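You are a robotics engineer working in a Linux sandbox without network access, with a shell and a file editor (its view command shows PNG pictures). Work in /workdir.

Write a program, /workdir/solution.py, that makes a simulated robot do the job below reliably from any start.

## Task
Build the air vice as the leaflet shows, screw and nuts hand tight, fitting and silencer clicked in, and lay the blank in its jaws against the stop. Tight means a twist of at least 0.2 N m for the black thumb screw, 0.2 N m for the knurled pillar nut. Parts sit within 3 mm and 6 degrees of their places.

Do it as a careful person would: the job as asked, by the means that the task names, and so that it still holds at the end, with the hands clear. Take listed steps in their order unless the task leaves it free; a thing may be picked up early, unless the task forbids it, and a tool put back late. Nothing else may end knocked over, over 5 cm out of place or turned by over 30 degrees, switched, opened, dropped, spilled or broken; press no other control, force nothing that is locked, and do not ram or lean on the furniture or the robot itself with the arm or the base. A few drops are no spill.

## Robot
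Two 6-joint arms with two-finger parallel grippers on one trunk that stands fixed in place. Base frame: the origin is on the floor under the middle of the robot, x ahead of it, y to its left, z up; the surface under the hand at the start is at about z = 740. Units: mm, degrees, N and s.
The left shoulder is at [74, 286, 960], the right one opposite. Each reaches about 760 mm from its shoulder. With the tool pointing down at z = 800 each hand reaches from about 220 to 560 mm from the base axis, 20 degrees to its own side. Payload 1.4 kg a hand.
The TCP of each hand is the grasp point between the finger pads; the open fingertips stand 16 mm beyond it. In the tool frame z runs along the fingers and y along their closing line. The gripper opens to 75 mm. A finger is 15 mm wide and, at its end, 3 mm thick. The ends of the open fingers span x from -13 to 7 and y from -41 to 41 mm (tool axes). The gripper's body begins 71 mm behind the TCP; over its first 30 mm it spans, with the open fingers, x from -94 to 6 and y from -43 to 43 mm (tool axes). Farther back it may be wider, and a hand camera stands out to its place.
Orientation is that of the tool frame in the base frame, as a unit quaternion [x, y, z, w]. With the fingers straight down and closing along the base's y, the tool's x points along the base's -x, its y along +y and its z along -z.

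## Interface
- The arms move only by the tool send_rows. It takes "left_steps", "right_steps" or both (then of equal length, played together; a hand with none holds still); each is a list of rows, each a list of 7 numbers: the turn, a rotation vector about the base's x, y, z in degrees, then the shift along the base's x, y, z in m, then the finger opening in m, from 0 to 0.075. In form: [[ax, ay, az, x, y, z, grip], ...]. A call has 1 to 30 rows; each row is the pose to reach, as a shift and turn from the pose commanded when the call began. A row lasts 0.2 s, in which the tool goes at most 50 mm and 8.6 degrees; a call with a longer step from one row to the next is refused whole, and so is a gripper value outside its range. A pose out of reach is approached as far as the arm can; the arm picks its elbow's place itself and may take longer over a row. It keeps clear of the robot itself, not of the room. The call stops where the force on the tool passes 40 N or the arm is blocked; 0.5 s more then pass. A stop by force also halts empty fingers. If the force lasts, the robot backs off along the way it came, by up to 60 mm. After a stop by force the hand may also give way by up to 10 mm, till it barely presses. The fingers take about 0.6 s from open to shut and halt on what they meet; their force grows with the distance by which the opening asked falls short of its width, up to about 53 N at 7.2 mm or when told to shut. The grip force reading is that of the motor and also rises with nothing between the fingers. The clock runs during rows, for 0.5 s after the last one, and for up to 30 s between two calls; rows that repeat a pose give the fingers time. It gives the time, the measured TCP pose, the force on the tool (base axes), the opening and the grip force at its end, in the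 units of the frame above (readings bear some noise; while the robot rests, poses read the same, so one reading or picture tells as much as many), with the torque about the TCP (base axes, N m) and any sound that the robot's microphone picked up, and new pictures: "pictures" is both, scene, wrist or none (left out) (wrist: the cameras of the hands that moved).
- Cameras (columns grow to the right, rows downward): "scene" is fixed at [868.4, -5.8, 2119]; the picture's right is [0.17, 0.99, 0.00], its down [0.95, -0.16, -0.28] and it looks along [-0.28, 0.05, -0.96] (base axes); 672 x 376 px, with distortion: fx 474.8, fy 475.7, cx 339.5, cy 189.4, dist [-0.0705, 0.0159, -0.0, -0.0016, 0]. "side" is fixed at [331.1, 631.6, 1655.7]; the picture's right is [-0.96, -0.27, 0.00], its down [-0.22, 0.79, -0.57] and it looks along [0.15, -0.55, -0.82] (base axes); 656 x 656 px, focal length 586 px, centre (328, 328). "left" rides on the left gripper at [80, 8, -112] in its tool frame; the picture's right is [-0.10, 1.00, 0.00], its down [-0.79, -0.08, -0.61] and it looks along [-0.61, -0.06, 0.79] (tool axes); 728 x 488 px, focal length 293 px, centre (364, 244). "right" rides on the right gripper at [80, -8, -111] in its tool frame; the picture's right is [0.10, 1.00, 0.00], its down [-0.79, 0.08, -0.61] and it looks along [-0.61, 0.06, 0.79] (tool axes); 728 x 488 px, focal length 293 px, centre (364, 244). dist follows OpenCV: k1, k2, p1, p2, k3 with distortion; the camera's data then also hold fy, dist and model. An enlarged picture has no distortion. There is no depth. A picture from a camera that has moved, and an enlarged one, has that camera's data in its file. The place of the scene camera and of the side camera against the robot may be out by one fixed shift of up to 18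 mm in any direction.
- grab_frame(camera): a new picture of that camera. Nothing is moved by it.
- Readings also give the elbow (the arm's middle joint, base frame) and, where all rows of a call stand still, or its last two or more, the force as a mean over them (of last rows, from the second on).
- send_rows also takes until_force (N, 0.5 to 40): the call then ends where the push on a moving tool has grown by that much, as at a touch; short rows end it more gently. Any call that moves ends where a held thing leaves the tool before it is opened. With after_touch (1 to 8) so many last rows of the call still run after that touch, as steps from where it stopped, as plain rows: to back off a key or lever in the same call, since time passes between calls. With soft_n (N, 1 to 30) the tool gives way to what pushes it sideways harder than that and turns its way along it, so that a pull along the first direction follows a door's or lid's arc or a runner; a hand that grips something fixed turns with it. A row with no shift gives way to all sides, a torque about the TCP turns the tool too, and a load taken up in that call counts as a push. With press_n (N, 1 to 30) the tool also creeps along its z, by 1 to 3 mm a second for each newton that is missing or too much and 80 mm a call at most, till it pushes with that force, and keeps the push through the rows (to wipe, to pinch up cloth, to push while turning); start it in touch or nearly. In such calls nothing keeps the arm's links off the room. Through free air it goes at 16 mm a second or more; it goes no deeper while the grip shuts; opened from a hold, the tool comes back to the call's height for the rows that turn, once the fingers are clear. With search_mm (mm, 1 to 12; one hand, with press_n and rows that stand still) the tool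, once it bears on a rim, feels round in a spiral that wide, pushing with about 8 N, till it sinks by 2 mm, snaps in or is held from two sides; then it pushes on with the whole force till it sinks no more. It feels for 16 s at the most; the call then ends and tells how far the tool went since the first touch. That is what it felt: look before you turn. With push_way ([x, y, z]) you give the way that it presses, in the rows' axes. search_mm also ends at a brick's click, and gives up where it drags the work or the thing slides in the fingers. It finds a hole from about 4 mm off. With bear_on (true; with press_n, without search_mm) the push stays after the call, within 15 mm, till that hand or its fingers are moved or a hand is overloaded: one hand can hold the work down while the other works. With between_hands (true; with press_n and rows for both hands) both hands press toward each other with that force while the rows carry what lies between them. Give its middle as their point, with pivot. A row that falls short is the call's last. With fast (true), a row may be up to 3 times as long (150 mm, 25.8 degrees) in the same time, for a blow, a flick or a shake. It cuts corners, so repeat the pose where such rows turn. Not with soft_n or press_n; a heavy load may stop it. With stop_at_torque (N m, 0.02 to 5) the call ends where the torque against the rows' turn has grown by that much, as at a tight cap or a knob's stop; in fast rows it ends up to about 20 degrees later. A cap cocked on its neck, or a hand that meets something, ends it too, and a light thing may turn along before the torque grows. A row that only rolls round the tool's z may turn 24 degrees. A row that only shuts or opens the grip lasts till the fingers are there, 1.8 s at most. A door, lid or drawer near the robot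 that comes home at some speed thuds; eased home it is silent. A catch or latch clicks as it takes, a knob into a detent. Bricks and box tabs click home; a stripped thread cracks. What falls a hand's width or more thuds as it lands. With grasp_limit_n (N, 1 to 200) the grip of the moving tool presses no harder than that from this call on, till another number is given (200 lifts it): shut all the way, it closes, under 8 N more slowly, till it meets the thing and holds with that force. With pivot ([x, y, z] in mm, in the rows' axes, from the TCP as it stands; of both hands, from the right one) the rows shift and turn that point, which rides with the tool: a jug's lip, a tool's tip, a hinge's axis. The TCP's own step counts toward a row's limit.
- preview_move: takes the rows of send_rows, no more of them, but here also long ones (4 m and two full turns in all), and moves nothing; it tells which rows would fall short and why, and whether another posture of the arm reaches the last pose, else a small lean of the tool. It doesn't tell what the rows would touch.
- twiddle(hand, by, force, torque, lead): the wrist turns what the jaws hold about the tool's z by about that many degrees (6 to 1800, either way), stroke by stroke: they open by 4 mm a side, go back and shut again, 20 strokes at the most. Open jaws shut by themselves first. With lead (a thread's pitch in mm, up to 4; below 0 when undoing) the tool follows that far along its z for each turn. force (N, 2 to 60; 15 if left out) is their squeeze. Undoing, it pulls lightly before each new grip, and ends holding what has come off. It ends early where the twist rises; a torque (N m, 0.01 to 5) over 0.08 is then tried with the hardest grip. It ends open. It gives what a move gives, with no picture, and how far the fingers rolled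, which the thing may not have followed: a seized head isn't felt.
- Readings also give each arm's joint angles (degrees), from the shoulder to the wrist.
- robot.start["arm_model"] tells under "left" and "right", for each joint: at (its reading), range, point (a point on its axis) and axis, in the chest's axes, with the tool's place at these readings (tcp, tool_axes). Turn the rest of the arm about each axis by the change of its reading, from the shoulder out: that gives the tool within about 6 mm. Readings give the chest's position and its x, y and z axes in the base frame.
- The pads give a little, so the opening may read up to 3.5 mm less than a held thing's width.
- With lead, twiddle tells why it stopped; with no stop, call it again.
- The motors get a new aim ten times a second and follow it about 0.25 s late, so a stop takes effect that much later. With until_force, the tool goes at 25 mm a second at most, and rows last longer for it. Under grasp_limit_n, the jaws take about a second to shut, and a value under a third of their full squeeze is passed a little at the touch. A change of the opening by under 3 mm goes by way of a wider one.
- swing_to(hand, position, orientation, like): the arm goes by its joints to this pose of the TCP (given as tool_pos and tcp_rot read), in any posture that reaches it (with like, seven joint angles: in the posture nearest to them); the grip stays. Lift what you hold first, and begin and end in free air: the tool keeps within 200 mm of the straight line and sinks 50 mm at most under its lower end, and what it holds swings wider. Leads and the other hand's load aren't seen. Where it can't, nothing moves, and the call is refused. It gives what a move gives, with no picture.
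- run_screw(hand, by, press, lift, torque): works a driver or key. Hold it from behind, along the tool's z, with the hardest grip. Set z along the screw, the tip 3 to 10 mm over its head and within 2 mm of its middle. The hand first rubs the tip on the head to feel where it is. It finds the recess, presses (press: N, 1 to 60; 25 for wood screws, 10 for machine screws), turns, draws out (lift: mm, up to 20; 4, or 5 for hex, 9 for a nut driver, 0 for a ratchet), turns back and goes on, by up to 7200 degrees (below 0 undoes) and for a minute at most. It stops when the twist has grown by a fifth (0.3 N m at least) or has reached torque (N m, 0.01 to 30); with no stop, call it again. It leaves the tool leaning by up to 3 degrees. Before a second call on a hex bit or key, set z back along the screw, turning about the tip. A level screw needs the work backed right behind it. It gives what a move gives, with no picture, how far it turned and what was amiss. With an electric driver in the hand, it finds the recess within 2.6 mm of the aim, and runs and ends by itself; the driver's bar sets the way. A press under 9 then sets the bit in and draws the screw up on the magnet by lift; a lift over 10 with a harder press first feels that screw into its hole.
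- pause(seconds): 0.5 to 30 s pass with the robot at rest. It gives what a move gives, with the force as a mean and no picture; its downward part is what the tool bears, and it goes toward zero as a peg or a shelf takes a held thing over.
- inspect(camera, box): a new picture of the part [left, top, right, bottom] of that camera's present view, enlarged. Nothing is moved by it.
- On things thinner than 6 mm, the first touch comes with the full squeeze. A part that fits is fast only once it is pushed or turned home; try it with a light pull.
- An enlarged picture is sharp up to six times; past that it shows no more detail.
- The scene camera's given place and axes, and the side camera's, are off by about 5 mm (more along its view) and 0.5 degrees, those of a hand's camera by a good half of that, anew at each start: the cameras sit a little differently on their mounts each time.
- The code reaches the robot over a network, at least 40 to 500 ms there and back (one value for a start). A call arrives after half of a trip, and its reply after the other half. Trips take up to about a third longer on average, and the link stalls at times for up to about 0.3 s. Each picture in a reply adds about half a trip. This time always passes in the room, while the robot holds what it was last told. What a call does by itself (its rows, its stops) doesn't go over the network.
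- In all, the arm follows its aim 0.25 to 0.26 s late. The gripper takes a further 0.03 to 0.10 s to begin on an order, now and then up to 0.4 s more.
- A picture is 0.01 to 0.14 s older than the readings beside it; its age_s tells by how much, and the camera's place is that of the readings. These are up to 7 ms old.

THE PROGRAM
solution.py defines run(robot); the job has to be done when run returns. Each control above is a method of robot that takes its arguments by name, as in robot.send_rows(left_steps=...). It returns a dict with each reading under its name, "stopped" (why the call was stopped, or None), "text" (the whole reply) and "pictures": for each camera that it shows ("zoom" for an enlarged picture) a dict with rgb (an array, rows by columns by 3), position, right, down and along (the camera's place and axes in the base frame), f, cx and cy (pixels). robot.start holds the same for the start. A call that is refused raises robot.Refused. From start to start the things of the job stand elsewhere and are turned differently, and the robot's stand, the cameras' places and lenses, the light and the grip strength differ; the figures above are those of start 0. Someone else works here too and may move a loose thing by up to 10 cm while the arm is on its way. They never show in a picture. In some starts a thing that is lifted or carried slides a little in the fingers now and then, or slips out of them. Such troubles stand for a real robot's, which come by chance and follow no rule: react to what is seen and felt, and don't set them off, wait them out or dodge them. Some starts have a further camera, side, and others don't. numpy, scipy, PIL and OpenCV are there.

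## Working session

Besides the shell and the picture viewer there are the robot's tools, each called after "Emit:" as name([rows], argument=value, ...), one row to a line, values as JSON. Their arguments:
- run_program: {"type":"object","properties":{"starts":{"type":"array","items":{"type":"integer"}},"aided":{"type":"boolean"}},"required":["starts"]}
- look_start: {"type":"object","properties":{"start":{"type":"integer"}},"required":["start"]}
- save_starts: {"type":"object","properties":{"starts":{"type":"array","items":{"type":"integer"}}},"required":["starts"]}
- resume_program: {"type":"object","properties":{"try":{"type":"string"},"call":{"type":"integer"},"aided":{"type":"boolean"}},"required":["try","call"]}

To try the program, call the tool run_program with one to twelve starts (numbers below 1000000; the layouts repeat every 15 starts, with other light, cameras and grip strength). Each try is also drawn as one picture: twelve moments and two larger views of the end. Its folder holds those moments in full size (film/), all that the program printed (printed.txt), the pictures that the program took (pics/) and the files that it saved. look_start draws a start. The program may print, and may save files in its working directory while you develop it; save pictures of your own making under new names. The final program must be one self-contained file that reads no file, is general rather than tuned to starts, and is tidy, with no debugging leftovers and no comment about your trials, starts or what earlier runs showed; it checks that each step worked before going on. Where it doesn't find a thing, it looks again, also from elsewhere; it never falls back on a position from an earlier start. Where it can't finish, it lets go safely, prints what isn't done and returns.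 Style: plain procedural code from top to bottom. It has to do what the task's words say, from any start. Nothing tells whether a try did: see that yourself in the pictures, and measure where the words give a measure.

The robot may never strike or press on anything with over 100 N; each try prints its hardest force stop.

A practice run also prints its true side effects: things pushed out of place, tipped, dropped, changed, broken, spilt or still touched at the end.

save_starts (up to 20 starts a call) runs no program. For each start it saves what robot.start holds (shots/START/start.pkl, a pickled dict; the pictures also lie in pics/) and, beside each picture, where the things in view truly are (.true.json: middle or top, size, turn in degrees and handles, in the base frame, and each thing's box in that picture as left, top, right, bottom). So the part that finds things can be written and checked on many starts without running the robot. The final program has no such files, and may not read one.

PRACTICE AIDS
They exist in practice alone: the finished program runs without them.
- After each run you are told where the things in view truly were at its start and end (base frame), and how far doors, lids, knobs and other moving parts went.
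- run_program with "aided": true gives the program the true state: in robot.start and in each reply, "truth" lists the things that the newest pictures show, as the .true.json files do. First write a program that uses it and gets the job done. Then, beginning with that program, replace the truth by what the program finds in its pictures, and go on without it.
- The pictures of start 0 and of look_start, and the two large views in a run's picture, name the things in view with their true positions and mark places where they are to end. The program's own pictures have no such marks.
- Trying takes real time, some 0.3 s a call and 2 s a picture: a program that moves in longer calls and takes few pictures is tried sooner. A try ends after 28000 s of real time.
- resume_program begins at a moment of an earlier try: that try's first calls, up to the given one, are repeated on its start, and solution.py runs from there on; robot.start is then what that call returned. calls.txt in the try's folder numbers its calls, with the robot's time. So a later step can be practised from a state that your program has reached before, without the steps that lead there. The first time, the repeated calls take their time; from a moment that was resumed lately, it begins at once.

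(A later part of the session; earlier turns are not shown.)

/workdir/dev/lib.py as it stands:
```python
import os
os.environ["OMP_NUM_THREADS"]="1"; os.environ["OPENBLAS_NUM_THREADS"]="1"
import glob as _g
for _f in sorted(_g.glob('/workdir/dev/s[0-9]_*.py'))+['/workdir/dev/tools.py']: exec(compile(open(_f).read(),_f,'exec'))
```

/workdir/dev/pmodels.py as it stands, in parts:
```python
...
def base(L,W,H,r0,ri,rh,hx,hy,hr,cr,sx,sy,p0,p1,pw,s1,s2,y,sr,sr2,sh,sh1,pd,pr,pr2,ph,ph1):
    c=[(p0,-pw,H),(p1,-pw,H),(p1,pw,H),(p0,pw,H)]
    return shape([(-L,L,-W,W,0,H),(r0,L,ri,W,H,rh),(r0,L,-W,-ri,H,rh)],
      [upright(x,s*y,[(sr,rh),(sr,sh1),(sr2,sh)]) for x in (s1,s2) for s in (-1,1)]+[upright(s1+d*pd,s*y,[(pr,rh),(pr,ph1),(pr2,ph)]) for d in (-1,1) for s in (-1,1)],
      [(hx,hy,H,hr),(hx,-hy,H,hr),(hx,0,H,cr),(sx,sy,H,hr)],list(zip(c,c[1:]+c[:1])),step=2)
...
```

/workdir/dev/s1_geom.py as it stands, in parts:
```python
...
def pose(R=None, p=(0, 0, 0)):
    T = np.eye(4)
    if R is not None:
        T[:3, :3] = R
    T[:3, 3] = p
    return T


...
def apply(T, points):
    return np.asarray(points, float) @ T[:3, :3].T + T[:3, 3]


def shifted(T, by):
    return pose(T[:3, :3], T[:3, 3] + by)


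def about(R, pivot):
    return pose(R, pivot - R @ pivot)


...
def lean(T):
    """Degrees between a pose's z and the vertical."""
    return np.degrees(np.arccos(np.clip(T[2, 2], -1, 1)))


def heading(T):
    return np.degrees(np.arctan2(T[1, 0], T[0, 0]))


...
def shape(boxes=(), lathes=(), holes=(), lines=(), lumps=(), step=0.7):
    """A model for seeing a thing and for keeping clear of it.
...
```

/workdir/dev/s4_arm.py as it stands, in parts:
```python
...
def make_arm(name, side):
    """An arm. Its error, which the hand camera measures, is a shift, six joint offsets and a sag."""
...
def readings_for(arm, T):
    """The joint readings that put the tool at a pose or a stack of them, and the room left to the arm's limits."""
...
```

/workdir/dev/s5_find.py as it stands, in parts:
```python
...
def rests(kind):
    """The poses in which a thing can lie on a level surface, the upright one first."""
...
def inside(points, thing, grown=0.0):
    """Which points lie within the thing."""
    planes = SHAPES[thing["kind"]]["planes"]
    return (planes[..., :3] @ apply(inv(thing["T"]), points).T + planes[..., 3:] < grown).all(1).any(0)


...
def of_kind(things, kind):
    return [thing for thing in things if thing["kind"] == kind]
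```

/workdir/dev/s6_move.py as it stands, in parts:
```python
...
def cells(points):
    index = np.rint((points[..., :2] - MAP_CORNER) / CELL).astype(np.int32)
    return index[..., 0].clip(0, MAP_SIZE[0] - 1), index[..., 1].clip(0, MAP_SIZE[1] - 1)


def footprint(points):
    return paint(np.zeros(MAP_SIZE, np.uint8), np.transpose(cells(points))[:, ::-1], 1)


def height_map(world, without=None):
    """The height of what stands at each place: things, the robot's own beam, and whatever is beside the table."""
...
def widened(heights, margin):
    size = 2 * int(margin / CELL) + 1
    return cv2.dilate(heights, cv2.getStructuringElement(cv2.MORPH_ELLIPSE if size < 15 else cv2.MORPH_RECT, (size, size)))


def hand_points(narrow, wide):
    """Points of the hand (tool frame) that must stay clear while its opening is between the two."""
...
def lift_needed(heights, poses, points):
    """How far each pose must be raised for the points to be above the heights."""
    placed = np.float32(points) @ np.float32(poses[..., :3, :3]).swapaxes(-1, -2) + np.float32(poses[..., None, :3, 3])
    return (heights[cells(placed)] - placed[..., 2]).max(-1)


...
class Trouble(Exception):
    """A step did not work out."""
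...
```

View /workdir/runs/013_start12/o/0013_1_survey.jpg

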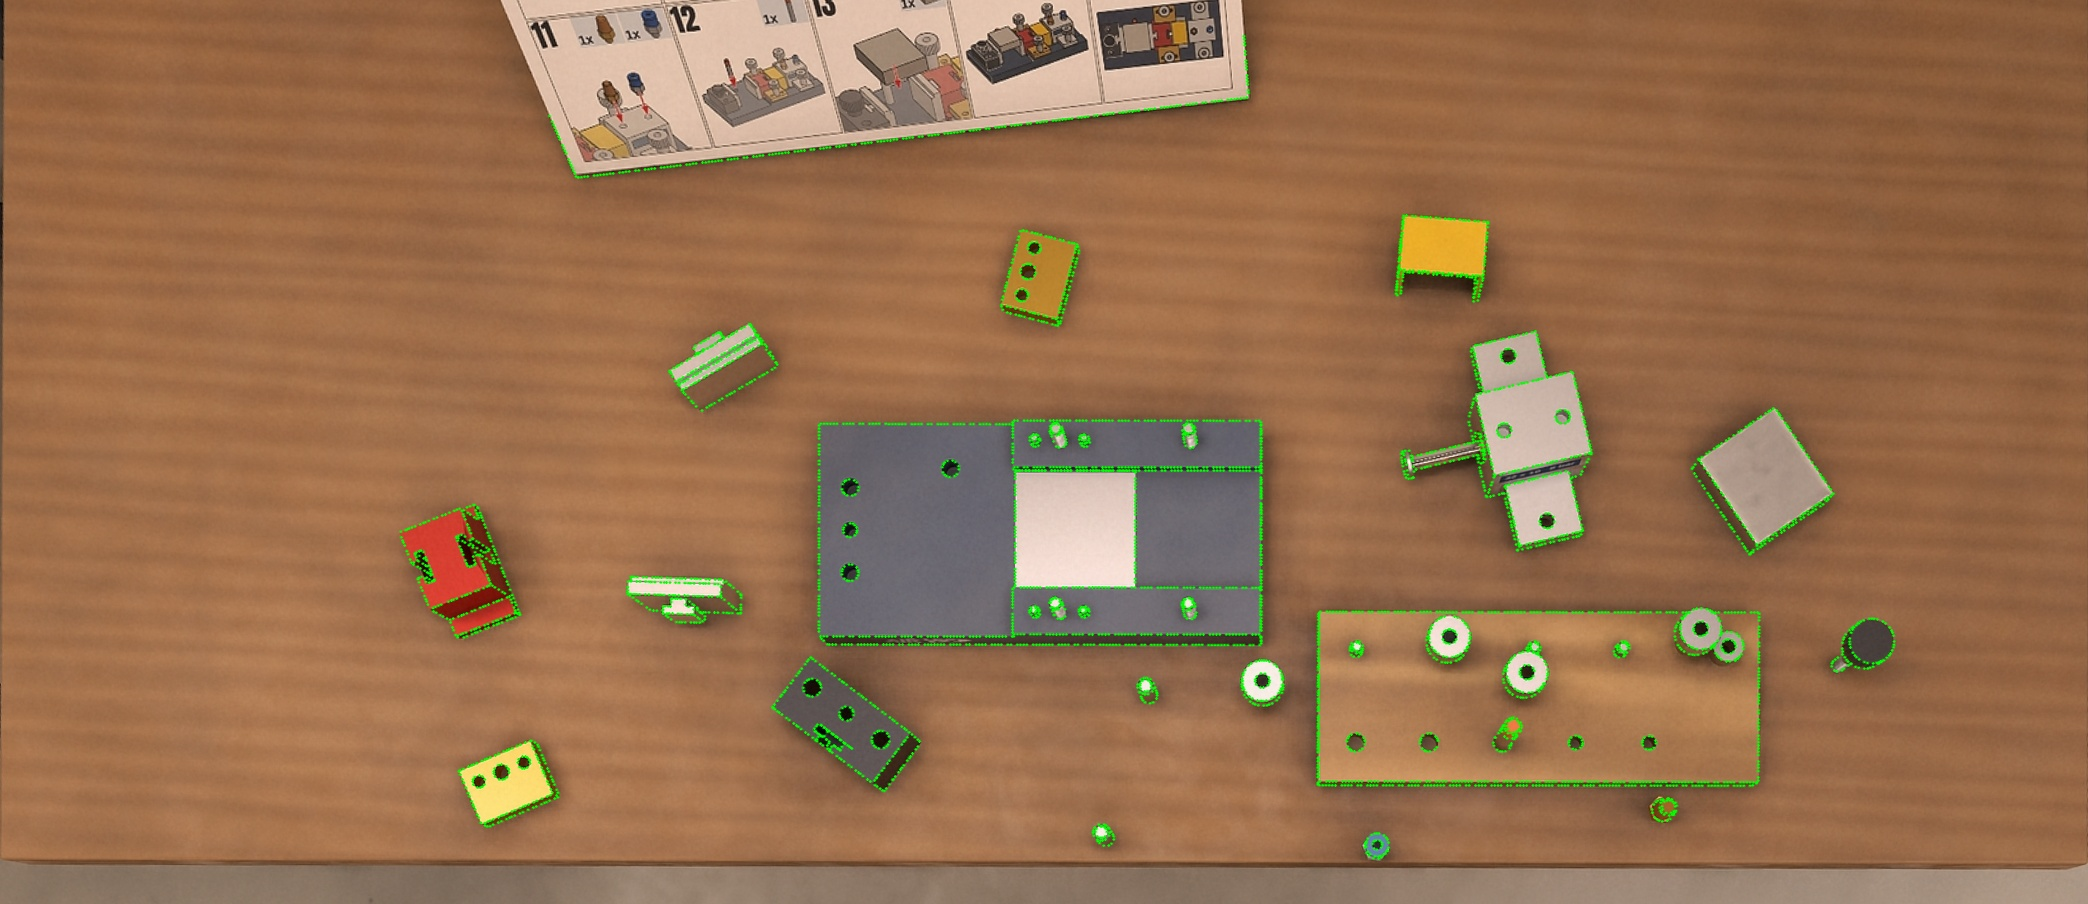

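```bash
cd /workdir/dev && cat > t.py <<'E'
from lib import *
for i in range(12):
    things,table,T=pickle.load(open(f'W{i}.pkl','rb'))
    print(i,'table',table.min(0)[:2].round(),table.max(0)[:2].round())
    print('   ',' '.join('%s(%d,%d,%d|%d)'%(t['kind'],*t['T'][:2,3],t['T'][2,3]-740,heading(t['T'])) for t in things))
E
python3 t.py | head -12; cat ../runs/013_start12/log.txt | cut -c1-200
```

```text
0 table [ 319. -494.] [900. 750.]
    base(530,166,0|-90) leaflet(784,214,0|2) rack(427,-138,0|-90) blank(729,-60,0|74) guard(563,-189,0|-74) fixed(530,383,0|-94) keeper(663,319,0|149) cylinder(583,-76,0|-96) keeper(714,102,0|-103) soft(541,452,0|137) soft(605,514,0|175) slider(422,482,0|25) nut(455,-80,15|0) screw(535,-304,0|0) nut(454,-134,15|0) fitting(355,-180,0|0) nut(456,-26,15|0) pin(398,-116,4|0) dowel(352,176,0|0) dowel(398,-330,0|0) nut(465,-241,15|0) silencer(355,-237,10|-173)
1 table [ 370. -608.] [900. 701.]
    base(573,44,0|-90) leaflet(799,117,-1|7) rack(477,-274,0|-88) blank(665,-389,0|-117) keeper(604,222,0|163) guard(513,-503,0|-53) keeper(452,50,0|-110) fixed(449,247,0|-166) slider(486,366,0|-93) cylinder(699,-189,0|112) soft(604,406,0|35) soft(716,296,0|23) nut(478,-68,0|0) fitting(383,-275,0|0) spacer(507,-384,15|0) screw(570,-334,0|-8) pin(449,-251,3|0) nut(468,-169,15|0) nut(540,-194,0|-2) nut(503,-332,15|-4) dowel(593,-167,0|0) silencer(407,-330,0|0) dowel(416,-51,0|0)
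2 table [ 192. -749.] [898. 560.]
    base(396,-93,0|-90) leaflet(638,-124,1|-4) rack(295,-399,0|-90) guard(558,-365,0|154) keeper(312,247,0|148) blank(576,-451,0|97) soft(354,175,0|-50) fixed(271,-5,0|7) cylinder(447,-328,0|-85) slider(268,152,0|-94) keeper(501,78,0|-5) soft(417,275,0|176) fitting(301,-251,0|0) screw(299,-610,0|-7) nut(375,-459,0|0) nut(309,-290,15|0) dowel(410,-545,0|0) pin(267,-377,3|0) nut(323,-341,15|0) nut(310,-418,15|0) spacer(322,-512,15|0) dowel(594,-132,0|0) silencer(209,-494,0|0)
3 table [ 332. -501.] [900. 750.]
    base(531,151,0|-90) leaflet(723,203,0|13) rack(440,-154,0|-88) keeper(591,375,0|-92) guard(539,-127,0|86) blank(705,-254,0|-82) keeper(745,542,0|-6) fixed(405,359,0|-72) soft(572,481,0|-55) soft(665,549,0|45) cylinder(661,-84,0|122) slider(444,445,0|-86) fitting(346,-190,0|0) screw(471,-292,15|-11) nut(466,-95,15|0) pin(410,-133,4|0) nut(465,-237,15|-1) nut(467,-149,15|0) dowel(349,-35,0|0) spacer(470,-266,15|0) nut(480,-39,15|0) silencer(359,-254,0|0) dowel(527,-175,0|0)
4 table [ 366. -554.] [900. 750.]
    base(568,100,0|-90) leaflet(804,119,0|0) rack(468,-204,0|-90) blank(634,-322,0|35) guard(737,59,0|30) fixed(436,259,0|-88) soft(464,538,0|-108) keeper(698,260,0|-95) cylinder(667,-156,0|-61) slider(528,388,0|-151) keeper(758,366,0|-96) soft(561,294,0|75) nut(436,-279,15|0) nut(440,-223,15|0) screw(555,-313,0|-5) pin(440,-182,3|0) spacer(496,-317,15|0) nut(479,-154,15|0) nut(436,-95,15|0) fitting(384,-103,0|0) dowel(425,181,0|0) silencer(391,-247,0|0) dowel(395,-279,0|0)
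5 table [ 337. -591.] [900. 732.]
    base(540,67,0|-90) leaflet(789,10,1|9) rack(438,-237,0|-90) blank(651,-291,0|-81) guard(631,-409,0|-123) keeper(675,59,0|-51) cylinder(628,-153,0|179) fixed(407,239,0|-30) keeper(760,347,0|132) soft(612,231,0|-85) soft(538,337,0|82) slider(564,505,0|-60) nut(501,-95,0|0) nut(466,-179,15|0) spacer(465,-350,15|0) nut(506,-257,0|0) nut(479,-306,15|2) fitting(351,-278,0|0) screw(482,-454,0|-9) dowel(390,117,0|0) dowel(435,-6,0|0) silencer(358,-216,0|0) pin(410,-213,15|0)
[17 39s 57r] bearings right 0.91 703 [ 7.05  6.67  5.61  1.15 -0.52  0.24] [ 5.6   2.76  0.2   0.03 -0.16 -0.13 -0.55 -0.59  0.17  0.23]
[19 44s 60r] bearings right 0.89 574 [-0.08 -0.53  0.66 -0.09  0.03 -0.25] [ 5.14  3.07  1.35 -0.05 -0.07 -0.08 -0.66 -0.54  0.19  0.23]
[21 48s 62r] bearings right 0.91 720 [-0.28  0.4  -0.61 -0.03  0.12  0.11] [ 4.66  3.57  1.53 -0.13  0.01 -0.1  -0.66 -0.63  0.09  0.22]
[23 51s 64r] bearings right 0.93 723 [ 0.98 -1.82  1.07  0.12 -0.17 -0.45] [ 3.67  4.58  1.48 -0.36  0.05 -0.08 -0.63 -0.7  -0.01  0.18]
[25 54s 66r] bearings right 0.92 632 [ 0.14  0.99  0.2  -0.04 -0.01 -0.13] [ 3.62  5.16  1.43 -0.4  -0.02 -0.06 -0.65 -0.7  -0.02  0.21]
[30 76s 76r] bearings left 0.90 628 [ 7.01  5.34  2.56  3.29  0.99 -3.85] [14.15  1.65  3.66 -0.18  0.4  -0.58  2.42 -2.22  4.11  0.26]
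[32 79s 78r] bearings left 0.90 717 [ 0.11  0.37 -2.34  0.31  0.17  0.02] [15.3  -0.62  1.06  0.03  0.09 -0.24  2.75 -2.23  4.37  0.21]
[34 82s 80r] bearings left 0.90 697 [-0.56 -1.37 -1.22  0.32 -0.38 -0.05] [15.04  0.43  1.87 -0.18  0.21 -0.38  2.54 -2.46  4.22  0.27]
[36 86s 83r] bearings left 0.91 717 [ 0.32 -0.8   0.14  0.05  0.12  0.16] [15.52  0.35  1.86 -0.21  0.13 -0.31  2.55 -2.48  4.15  0.28]
[38 89s 85r] bearings left 0.90 662 [ 0.47 -0.97  0.48 -0.07 -0.02 -0.1 ] [15.79  0.24  1.47 -0.23  0.01 -0.37  2.59 -2.46  4.15  0.32]
[38 89s 85r] CHECKPOINT wake call 38
[39 92s 86r] travel [-2.2  -0.   -3.13  0.25  0.41 -0.38]
[40 94s 87r] glide [ 0.98 -1.07  1.79 -0.16 -0.03  0.24] [-0.04  0.17 -0.73  0.53  0.02 -0.31]
[41 95s 87r] glide [-0.03 -0.06 -1.02  0.05  0.12 -0.09] [-0.    0.18 -0.12  0.04  0.04  0.08]
[42 96s 88r] glide [-0.75  0.34 -1.7  -0.05  0.28  0.1 ] [ 0.05  0.15  0.07  0.04  0.12 -0.11]
[43 98s 88r] glide [-0.26  1.73 -0.65  0.31  0.1  -0.01] [ 0.09  0.01  0.11  0.04 -0.19  0.19]
[44 99s 89r] glide [ 1.47 -0.67  0.96 -0.1  -0.25  0.12] [-0.01  0.1  -0.35 -0.   -0.06 -0.12]
[44 99s 89r] [ 0.1  -0.32 -0.17  0.08  0.03 -0.09] [0.42 1.65 1.14 1.13 0.82 0.7 ]
[45 101s 90r] travel [-0.8   3.47  0.15 -0.22  0.05  0.4 ]
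[46 103s 91r] glide [-0.88  1.06  0.79  0.14  0.19  0.13] [ 0.05 -0.14 -0.03  0.4  -0.1  -0.03]
[47 105s 91r] glide [ 2.37 -0.27  2.83 -0.17 -0.5   0.07] [ 0.05 -0.09 -0.33 -0.12  0.   -0.03]
[48 106s 92r] glide [ 0.75  0.05  1.25 -0.05 -0.18  0.05] [ 0.02 -0.07 -0.11 -0.01 -0.02 -0.02]
[49 107s 92r] glide [ 1.05 -0.15  1.52 -0.08 -0.24  0.04] [ 0.02 -0.07 -0.15 -0.04 -0.01 -0.03]
[50 108s 93r] glide [ 0.95 -0.15  1.54 -0.06 -0.21  0.04] [ 0.01 -0.07 -0.17  0.02 -0.02 -0.02]
[50 108s 93r] [-0.08 -0.08 -0.22  0.04 -0.   -0.03] [0.37 1.63 1.12 1.15 0.83 0.69]
[51 110s 94r] travel [ 2.47 -3.65  3.13 -0.39 -0.4  -0.04]
[52 112s 95r] glide [ 0.66 -1.54  3.56 -0.04 -0.51 -0.2 ] [-0.16 -0.39  0.11 -0.26 -0.1   0.13]
[53 114s 96r] glide [-0.44 -0.8  -1.15  0.16  0.25 -0.  ] [-0.12  0.3  -0.42  0.42 -0.11 -0.07]
[54 115s 97r] glide [-1.06 -0.02 -2.84  0.05  0.46 -0.13] [ 0.01  0.31 -0.11  0.23  0.18  0.04]
[55 117s 97r] glide [-2.93  2.11 -5.67  0.44  0.49  0.23] [-0.    0.11  0.89 -0.37 -0.32 -0.06]
[56 118s 98r] glide [-1.77  0.89 -3.4   0.22  0.3  -0.09] [ 0.    0.05  0.58 -0.3  -0.02  0.13]
[56 118s 98r] [ 0.1  -0.34 -0.21  0.03  0.07  0.05] [0.38 1.67 0.85 1.02 0.76 0.69]
[57 121s 99r] travel [-11.44   2.93   3.06  -0.33  -0.51  -0.21]
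[58 123s 100r] glide [-18.01   6.33 -24.73   1.26   3.49  -0.02] [-0.01  1.96  0.95  0.81 -0.03  0.02]
[59 126s 101r] STOPPED stopped in row 7 (left hand): the force on the tool passed its limit at 40 N (the readings are from after the stop); the commanded pose is now the measured one
[59 126s 101r] glide [-18.54   5.73 -18.81   1.12   3.14  -0.09] [-0.08  0.52  2.53  0.31 -0.01  0.01]
[60 127s 102r] STOPPED stopped in row 5 (left hand): the force on the tool passed its limit at 40 N (the readings are from after the stop); the commanded pose is now the measured one
[60 127s 102r] glide [-10.3    4.21  -0.18   0.22   0.57   0.04] [ 0.05 -1.01  1.61  0.01 -0.02  0.01]
[61 129s 103r] STOPPED stopped in row 5 (left hand): the force on the tool passed its limit at 40 N (the readings are from after the stop); the commanded pose is now the measured one
[61 129s 103r] glide [-10.28   3.46  -8.55   0.29   0.74  -0.02] [-0.02 -0.86  3.2  -1.55 -0.02  0.01]
[62 131s 104r] STOPPED stopped in row 5 (left hand): the force on the tool passed its limit at 40 N (the readings are from after the stop); the commanded pose is now the measured one
[62 131s 104r] glide [-2.28  1.53 11.66 -0.64 -1.9   0.06] [ 0.06 -2.28  1.79 -1.55 -0.02  0.01]
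[62 131s 104r] [ 0.12 -0.46 -1.39  0.08  0.01 -0.  ] [0.39 1.63 1.29 1.28 0.73 0.71]
[63 134s 105r] travel [22.36 -5.99 39.38 -2.21 -5.75 -0.44]
[64 138s 106r] glide [ 7.95 -1.77 22.01 -0.91 -3.39  0.19] [ 0.01 -2.6   0.52 -1.44 -0.37 -0.03]
[65 140s 107r] glide [ 8.39 -2.26 17.22 -1.   -2.46  0.01] [ 0.12 -1.45 -0.71 -0.54  0.12  0.07]
[66 142s 108r] glide [ 0.25  1.6   6.27 -0.32 -0.59  0.1 ] [ 0.21 -1.11  0.68 -0.27  0.13  0.06]
[67 143s 108r] glide [ 1.73  0.03  2.84 -0.11 -0.29  0.  ] [ 0.08 -0.1  -0.42  0.17  0.03  0.07]
[68 144s 109r] glide [-1.59  0.38 -1.67  0.07  0.21 -0.09] [-0.02 -0.09  0.5  -0.22  0.03  0.07]
[68 144s 109r] [-0.12  2.21 -0.82  1.49 -0.13 -0.26] [0.48 2.03 1.17 0.95 0.74 0.61]
```

```bash
cd /workdir/dev && cat > s8_plan.py <<'E'


# ---------------------------------------------------------------- choosing grasps

PAD = np.array([0.0, 0.0, 10.0])  # the point of the tool frame that pinches
NEVER = 1000.0
# Where things can be pinched: point, turn of the closing line from the thing's y, width, cost, room along the face.
PINCHES = dict(
    dowel=[((0, 0, 24), 0, 10, 0, 0)],
    pin=[((0, 0, 50), 0, 10, 0, 0)],
    screw=[((0, 0, 60), 0, 26, 0, 0)],
    nut=[((0, 0, 31), 0, 25, 0, 0), ((0, 0, 12), 0, 15, 3, 0)],
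    fitting=[((0, 0, 24), 0, 14, 0, 0)],
    silencer=[((0, 0, 14), 0, 14, 0, 0)],
    fixed=[((-1, 0, 17), 90, 38, 0, 22)],
    slider=[((0, 0, 16), 90, 40, 0, 14), ((0, 0, 20), 0, 50, 0, 12)],
    keeper=[((0, 0, 9), 90, 48, 0, 12), ((0, 8, 9), 90, 48, 0.3, 0), ((0, 0, 9), 0, 36, 0, 17)],
    cylinder=[((0, 0, 35), 90, 60, 0, 16), ((-1, 0, 30), 0, 50, 0, 18)],
    soft=[((5, 0, 28), 0, 56, 0, 0), ((5.8, 19, 33), 90, 11.6, 0.5, 0), ((5.8, -19, 33), 90, 11.6, 0.5, 0)],
    guard=[((0, 0, 28), 0, 51, 0, 10), ((0, 0, 37), 90, 32.8, 1, 20)],
    blank=[((0, 0, 14), 0, 56.4, 0, 22), ((0, 0, 14), 90, 64, 1, 19)],
)
# Each finger's gap to the thing, the hand's margin to everything else, and the cost of having no more.
CLEARANCES = ((3, 0, 5.0), (4.5, 2, 2.0), (6.5, 5, 0.6), (9, 9, 0.0))


def grasps(kind):
    """The ways to hold a thing: tool pose in its frame, width, cost, and rougher ways that end up much the same."""
    found, thing = [], dict(kind=kind, T=np.eye(4))
    for (point, turn, width, cost, room), flip in itertools.product(PINCHES[kind], (0,) if kind in ROUND else (0, 180)):
        snug, wide, point = hand_points(width + 3, width + 9), hand_points(OPEN, OPEN), np.array(point, float)
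        for tilt in range(-180, 180, 5 if kind in ROUND else 10):
            R = rz(turn + flip) @ ry(-tilt) @ DOWN
            G = pose(R, point - R @ PAD)
            if not inside(apply(G, snug), thing, 1.2).any():
                rough = [(shifted(about(rz(skew), point) @ G, rz(turn)[:, 0] * slide), abs(skew) / 6 + abs(slide) / 8)
                         for skew in range(-24, 25, 8) for slide in {-room, 0, room} if kind not in ROUND]
                rough = [(T, extra) for T, extra in rough if extra and not inside(apply(T, wide), thing, 3.5).any()]
                found.append(SimpleNamespace(G=G, width=width, cost=cost, rough=rough))
    return found


def symmetries(kind):
    """The motions that leave a thing as it was."""
    turns = range(0, 360, 10) if kind in ROUND else (0, 180) if kind in ("slider", "guard", "blank") else (0,)
    flips = (0, 180) if kind in ("dowel", "blank", "keeper") else (0,)
    return np.array([about(ry(flip), SHAPES[kind]["middle"]) @ pose(rz(turn)) for flip in flips for turn in turns])


def clearance_maps(world, thing):
    heights = height_map(world, thing)
    return [widened(heights, margin) + 1 for _, margin, _ in CLEARANCES]


def pose_costs(arm, maps, poses, width, give):
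    """How awkward each tool pose is, and its clearance. The hand may stay up to `give` higher than the pose."""
    flat = poses.reshape(-1, 4, 4)
    costs, levels = np.full(len(flat), NEVER), np.zeros(len(flat), int)
    live = np.flatnonzero((flat[:, 2, 2] < -0.3) & (np.linalg.norm(flat[:, :3, 3] - arm.shoulder, axis=1) < 780))
    angles, room = readings_for(arm, flat[live])
    posture = (np.maximum(62 - angles[:, 2], 0) / 14) ** 2 + (np.maximum(12 - room, 0) / 7) ** 2 + 1 + flat[live, 2, 2]
    live, posture = live[room > 0], posture[room > 0]
    for level, (heights, (gap, _, cost)) in enumerate(zip(maps, CLEARANCES)):
        points = hand_points(width, min(width + 2 * gap, OPEN))
        lift = np.concatenate([lift_needed(heights, flat[some], points) for some in np.array_split(live, len(live) // 2000 + 1)])
        live, posture, lift = live[lift <= give], posture[lift <= give], lift[lift <= give]
        total = posture + cost + 3 * (np.maximum(lift, 0) / give) ** 2
        levels[live[total < costs[live]]] = level
        costs[live] = np.minimum(costs[live], total)
    return costs.reshape(poses.shape[:-2]), levels.reshape(poses.shape[:-2])


def grasp_costs(world, maps, kind, poses, ways, give):
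    """The cost of each arm holding the thing at each pose in each way, at its best symmetry."""
    alike = np.array(poses)[:, None] @ symmetries(kind)
    return np.array([np.transpose([pose_costs(arm, maps, alike @ way.G, way.width, give)[0].min(1) + way.cost for way in ways])
                     for arm in world.arms])


def free_spots(world, thing, radius):
    """Places spread over the free table within easy reach."""
    free = footprint(world.table) & (height_map(world, thing) < TABLE + 1)
    room = cv2.distanceTransform(free, cv2.DIST_L2, 5) * CELL - radius
    spots = np.argwhere(room[::5, ::5] > 8) * 5 * CELL + MAP_CORNER
    near, far = np.sort([np.linalg.norm(spots - arm.shoulder[:2], axis=1) for arm in world.arms], axis=0)
    merit = np.minimum(room[cells(spots)], 45) - np.maximum(np.abs(near - 450) - 50, 0) / 3 - np.maximum(far - 520, 0) / 15
    found = []
    while len(found) < 14 and merit.max(initial=-99) > -40:
        found.append(np.r_[spots[merit.argmax()], TABLE])
        merit[np.linalg.norm(spots - found[-1][:2], axis=1) < 50] = -99
    return found


def site(T, entry=0.0, give=3.0, cost=0.0, final=False):
    """A place for a thing. It meets its seat `entry` above it, and may be let go `give` above it."""
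    return SimpleNamespace(T=T, entry=entry, give=give, cost=cost, final=final)


def stopovers(world, thing, lying):
    """Where the thing can be put down to be taken anew."""
    kind, found = thing["kind"], []
    for i, rest in enumerate(rests(kind)[:None if lying else 1]):
        if kind in ("screw", "pin") and i == 0 or kind in ("pin", "silencer") and lean(rest) > 170:
            continue
        radius = np.linalg.norm(apply(rest, SHAPES[kind]["corners"])[:, :2], axis=1).max()
        rolls = kind in ROUND and abs(rest[2, 2]) < 0.99
        turns = range(0, 360, 20) if rolls or kind not in ROUND else [0]
        found += [site(pose(rz(turn), spot) @ rest, cost=4 * rolls + 2 * (kind in ("dowel", "fitting", "silencer")))
                  for spot in free_spots(world, thing, radius + 20 * (kind in ROUND)) for turn in turns]
    depth = dict(pin=12, dowel=12, screw=12, silencer=8, fitting=8).get(kind)
    heights = widened(height_map(world, thing), 14)
    for rack, (x, y, z, radius) in itertools.product(of_kind(world.things, "rack"), RACK_HOLES if depth else []):
        T = pose(p=apply(rack["T"], (x, y, z - depth)))
        if radius > 5 and heights[cells(T[:3, 3])] < TABLE + RACK_TOP + 3:
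            found.append(site(T, depth, 4))
    return found


def plan(world, thing, goal):
    """Chooses how to take the thing on its way to goal: a grasp, and the sites that it may go to, with their costs."""
    kind, maps = thing["kind"], clearance_maps(world, thing)
    ways = world.grasps[kind] = world.grasps.get(kind) or grasps(kind)
    direct = 2 * grasp_costs(world, maps, kind, [goal.T], ways, goal.give)[:, 0]
    picks = []
    for (a, arm), (w, way) in itertools.product(enumerate(world.arms), enumerate(ways)):
        holds, extras = zip((way.G, 0), *way.rough)
        poses = (thing["T"] @ symmetries(kind))[:, None] @ np.array(holds)
        for rough, width in ((slice(1), way.width), (slice(1, None), min(way.width + 14, OPEN - 6))):
            costs, levels = pose_costs(arm, maps, poses[:, rough], width, 4.0)
            costs = costs + extras[rough] + way.cost
            if costs.min(initial=NEVER) < NEVER:
                i = np.unravel_index(costs.argmin(), costs.shape)
                picks.append(SimpleNamespace(arm=arm, T=poses[:, rough][i], width=way.width, rough=bool(rough.start), cost=costs[i],
                                             opening=min(width + 2 * CLEARANCES[levels[i]][0], OPEN), index=(a, w)))
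    onward, sites = np.full_like(direct, NEVER), []

    def total(pick):
        return pick.cost + min(onward[pick.index], NEVER if pick.rough else direct[pick.index])

    for lying, enough in ((False, direct.min() + 5), (True, direct.min() + 30)):
        if picks and min(map(total, picks)) > enough:
            sites = stopovers(world, thing, lying)
            if sites:
                costs = grasp_costs(world, maps, kind, [s.T for s in sites], ways, 4.0)
                fees = np.array([s.cost + 4 for s in sites])
                for _ in range(5):
                    values = fees + (costs + np.minimum(direct, onward)[:, None]).min((0, 2))
                    onward = (costs + values[:, None]).min(1)
                for s, value in zip(sites, values):
                    s.cost = value
    if min(map(total, picks), default=NEVER) >= NEVER:
        raise Trouble("there is no way to take the %s to its place" % kind)
    best = min(picks, key=total)
    trace("plan", kind, best.arm.name, "rough" * best.rough, "pick", best.cost, "direct", direct[best.index], direct.min(), "via", onward[best.index], "tilt", 180 - lean(best.T), "J3", readings_for(best.arm, best.T)[0][2])
    return best, sites + [goal] * (not best.rough)


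def place(x, y, z, turn=0, entry=0.0, give=3.0):
    return site(pose(rz(turn), (x, y, z)), entry, give, final=True)


# The leaflet's steps, with each part's place on the base.
STEPS = [
    ("dowel", place(-116, 26, DECK - 15, entry=15, give=8)),
    ("dowel", place(-116, -26, DECK - 15, entry=15, give=8)),
    ("fixed", place(-111, 0, DECK, entry=15)),
    ("screw", place(-116, 0, DECK - 10, entry=42)),
    ("slider", place(2.8, 0, DECK, entry=6.1)),
    ("keeper", place(13.1, 45, RAIL, entry=23.3)),
    ("keeper", place(13.1, -45, RAIL, 180, entry=23.3)),
    ("cylinder", place(92.2, 0, DECK, entry=23.4)),
    *[("nut", place(x, y, RAIL + 10, entry=13.3)) for y in (52, -52) for x in (13.1, 92.2)],
    ("soft", place(-92, 0, DECK, entry=21.5, give=14)),
    ("soft", place(-17.2, 0, DECK, 180, entry=21.5, give=14)),
    ("guard", place(42.5, 0, DECK, entry=16, give=15)),
    ("silencer", place(74.2, 0, DECK + 34, entry=8, give=5)),
    ("fitting", place(110.2, 0, DECK + 34, entry=8, give=5)),
    ("pin", place(-54.7, 37.6, DECK - 15, entry=15)),
    ("blank", place(-54.6, 0.6, DECK + 35, 90, entry=5)),
]
E
cat > q1.py <<'E'
from lib import *
import time
trace=lambda *a: print('   ',*[('%.1f'%x if isinstance(x,(float,np.floating)) else x) for x in a[1:]])
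import lib; lib.trace=trace
GR={}
for i in map(int,sys.argv[1:]):
    things,table,T=pickle.load(open(f'W{i}.pkl','rb'))
    world=SimpleNamespace(arms=[make_arm('left',1),make_arm('right',-1)],things=things,table=table,base=things[0],grasps=GR)
    things[0]['T']=pose(rz(heading(things[0]['T'])),(*things[0]['T'][:2,3],TABLE))
    print(i); t0=time.time()
    for kind,s in STEPS:
        g=SimpleNamespace(**{**vars(s),'T':world.base['T']@s.T})
        c=[t for t in of_kind(things,kind) if not t.get('home')]
        if not c: print('   missing',kind); continue
        th=c[0]
        try: plan(world,th,g)
        except Trouble as e: print('   FAIL',kind,th['T'][:3,3].round(),round(heading(th['T'])),[round(np.linalg.norm((th['T'][:3,3]-a.shoulder)[:2])) for a in world.arms])
        th.update(T=g.T,home=True)
    print(time.time()-t0)
E
python3 q1.py 1 2
```

```text
1
    dowel right  pick 0.1 direct 2000.0 0.3 via 5.2 tilt 24.9 J3 62.8
    dowel left  pick 0.0 direct 0.1 0.1 via 1000.0 tilt 9.9 J3 63.6
    fixed left  pick 0.1 direct 0.2 0.2 via 1000.0 tilt 19.9 J3 103.5
    screw right  pick 0.5 direct 1.1 0.2 via 1000.0 tilt 59.8 J3 120.8
    slider left  pick 0.2 direct 0.5 0.5 via 1000.0 tilt 39.7 J3 125.4
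    keeper left  pick 0.8 direct 2000.0 4.9 via 10.0 tilt 49.9 J3 102.2
    keeper left  pick 0.0 direct 2000.0 1.6 via 5.8 tilt 0.4 J3 68.3
    cylinder right  pick 0.5 direct 2000.0 0.5 via 6.6 tilt 59.6 J3 76.1
    nut left  pick 0.3 direct 0.6 0.6 via 1000.0 tilt 44.8 J3 94.2
    nut right  pick 0.2 direct 0.6 0.6 via 1000.0 tilt 40.0 J3 81.9
    nut right  pick 0.1 direct 0.3 0.2 via 1000.0 tilt 29.7 J3 80.8
    nut right  pick 0.1 direct 0.1 0.1 via 1000.0 tilt 19.7 J3 95.1
    soft left  pick 0.4 direct 5.8 5.8 via 1000.0 tilt 49.6 J3 94.6
    soft left  pick 0.5 direct 2000.0 3.5 via 8.7 tilt 59.8 J3 65.4
    guard right  pick 0.4 direct 7.4 5.7 via 1000.0 tilt 50.1 J3 112.5
    silencer right  pick 0.1 direct 3.5 3.5 via 1000.0 tilt 30.0 J3 137.0
    fitting right  pick 0.1 direct 0.3 0.3 via 1000.0 tilt 29.9 J3 123.3
    pin left  pick 0.5 direct 0.9 0.4 via 1000.0 tilt 55.0 J3 58.5
    blank right  pick 1.2 direct 2002.0 1.6 via 7.0 tilt 39.5 J3 60.2
41.70132517814636
2
    dowel right  pick 0.0 direct 0.0 0.0 via 1000.0 tilt 0.1 J3 72.9
    dowel right  pick 0.2 direct 0.2 0.0 via 1000.0 tilt 24.9 J3 58.1
    fixed right  pick 0.0 direct 0.0 0.0 via 1000.0 tilt 9.9 J3 109.3
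    screw right  pick 0.0 direct 0.0 0.0 via 1000.0 tilt 0.5 J3 87.0
    slider right  pick 0.1 direct 0.1 0.0 via 1000.0 tilt 19.7 J3 75.9
    keeper left  pick 0.0 direct 2000.0 1.2 via 5.4 tilt 0.5 J3 141.0
    keeper left  pick 0.2 direct 0.4 0.4 via 1000.0 tilt 30.3 J3 73.0
    cylinder right  pick 0.0 direct 0.0 0.0 via 1000.0 tilt 0.2 J3 85.5
    nut right  pick 0.0 direct 0.0 0.0 via 1000.0 tilt 0.2 J3 99.5
    nut right  pick 0.0 direct 0.0 0.0 via 1000.0 tilt 0.0 J3 126.6
    nut right  pick 0.0 direct 0.0 0.0 via 1000.0 tilt 0.1 J3 122.4
    nut right  pick 0.0 direct 0.0 0.0 via 1000.0 tilt 0.1 J3 120.5
    soft left  pick 0.0 direct 3.7 3.7 via 1000.0 tilt 0.2 J3 108.9
    soft left  pick 0.1 direct 3.1 2.1 via 1000.0 tilt 30.1 J3 135.6
    guard right  pick 0.1 direct 1.3 1.2 via 1000.0 tilt 20.3 J3 75.1
    silencer right  pick 0.0 direct 0.2 0.2 via 1000.0 tilt 0.2 J3 133.5
    fitting right  pick 0.0 direct 0.0 0.0 via 1000.0 tilt 0.1 J3 129.1
    pin right  pick 0.0 direct 0.0 0.0 via 1000.0 tilt 0.2 J3 138.0
    blank right  pick 0.3 direct 2.1 1.2 via 1000.0 tilt 39.9 J3 58.2
31.38704752922058
```

```bash
cd /workdir/dev && (python3 q1.py 0 3 4 5 6 > a.txt & python3 q1.py 7 8 9 10 11 > b.txt; wait); cat a.txt b.txt | awk '/^[0-9]+$/ || /FAIL|missing|rough/ {print; next} /pick/ {if ($4>3 || $7>7) print}'
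```

```text
0
   FAIL keeper [714. 102. 740.] -104 [684, 768]
   FAIL blank [729. -61. 740.] 74 [760, 711]
3
   FAIL keeper [746. 542. 740.] -7 [727, 1086]
4
    keeper left  pick 3.7 direct 2.7 2.7 via 1000.0 tilt 39.9 J3 40.8
    keeper left rough pick 7.9 direct 2000.0 1.3 via 5.9 tilt 49.9 J3 34.5
   FAIL guard [737.  59. 740.] 31 [719, 767]
5
   FAIL keeper [676.  59. 740.] -52 [661, 713]
   FAIL keeper [761. 347. 740.] 132 [702, 954]
    guard right  pick 3.5 direct 5.0 3.1 via 8.1 tilt 60.0 J3 38.7
6
    dowel right  pick 3.4 direct 2000.0 0.0 via 4.4 tilt 54.9 J3 40.5
   FAIL blank [ 785. -182.  740.] -100 [871, 735]
7
    keeper left rough pick 3.8 direct 2000.0 2.2 via 7.0 tilt 39.8 J3 42.1
    guard right rough pick 4.2 direct 5.0 1.5 via 6.3 tilt 60.1 J3 56.4
8
   FAIL keeper [714. 117. 740.] -11 [679, 776]
   missing nut
9
10
    keeper left rough pick 3.0 direct 2000.6 2.6 via 7.9 tilt 50.1 J3 49.3
    cylinder right rough pick 2.6 direct 2000.0 0.3 via 10.9 tilt 50.2 J3 54.3
    guard right  pick 1.0 direct 2000.0 7.8 via 13.2 tilt 50.2 J3 67.4
11
   FAIL nut [ 273. -200.  773.] -179 [544, 235]
```

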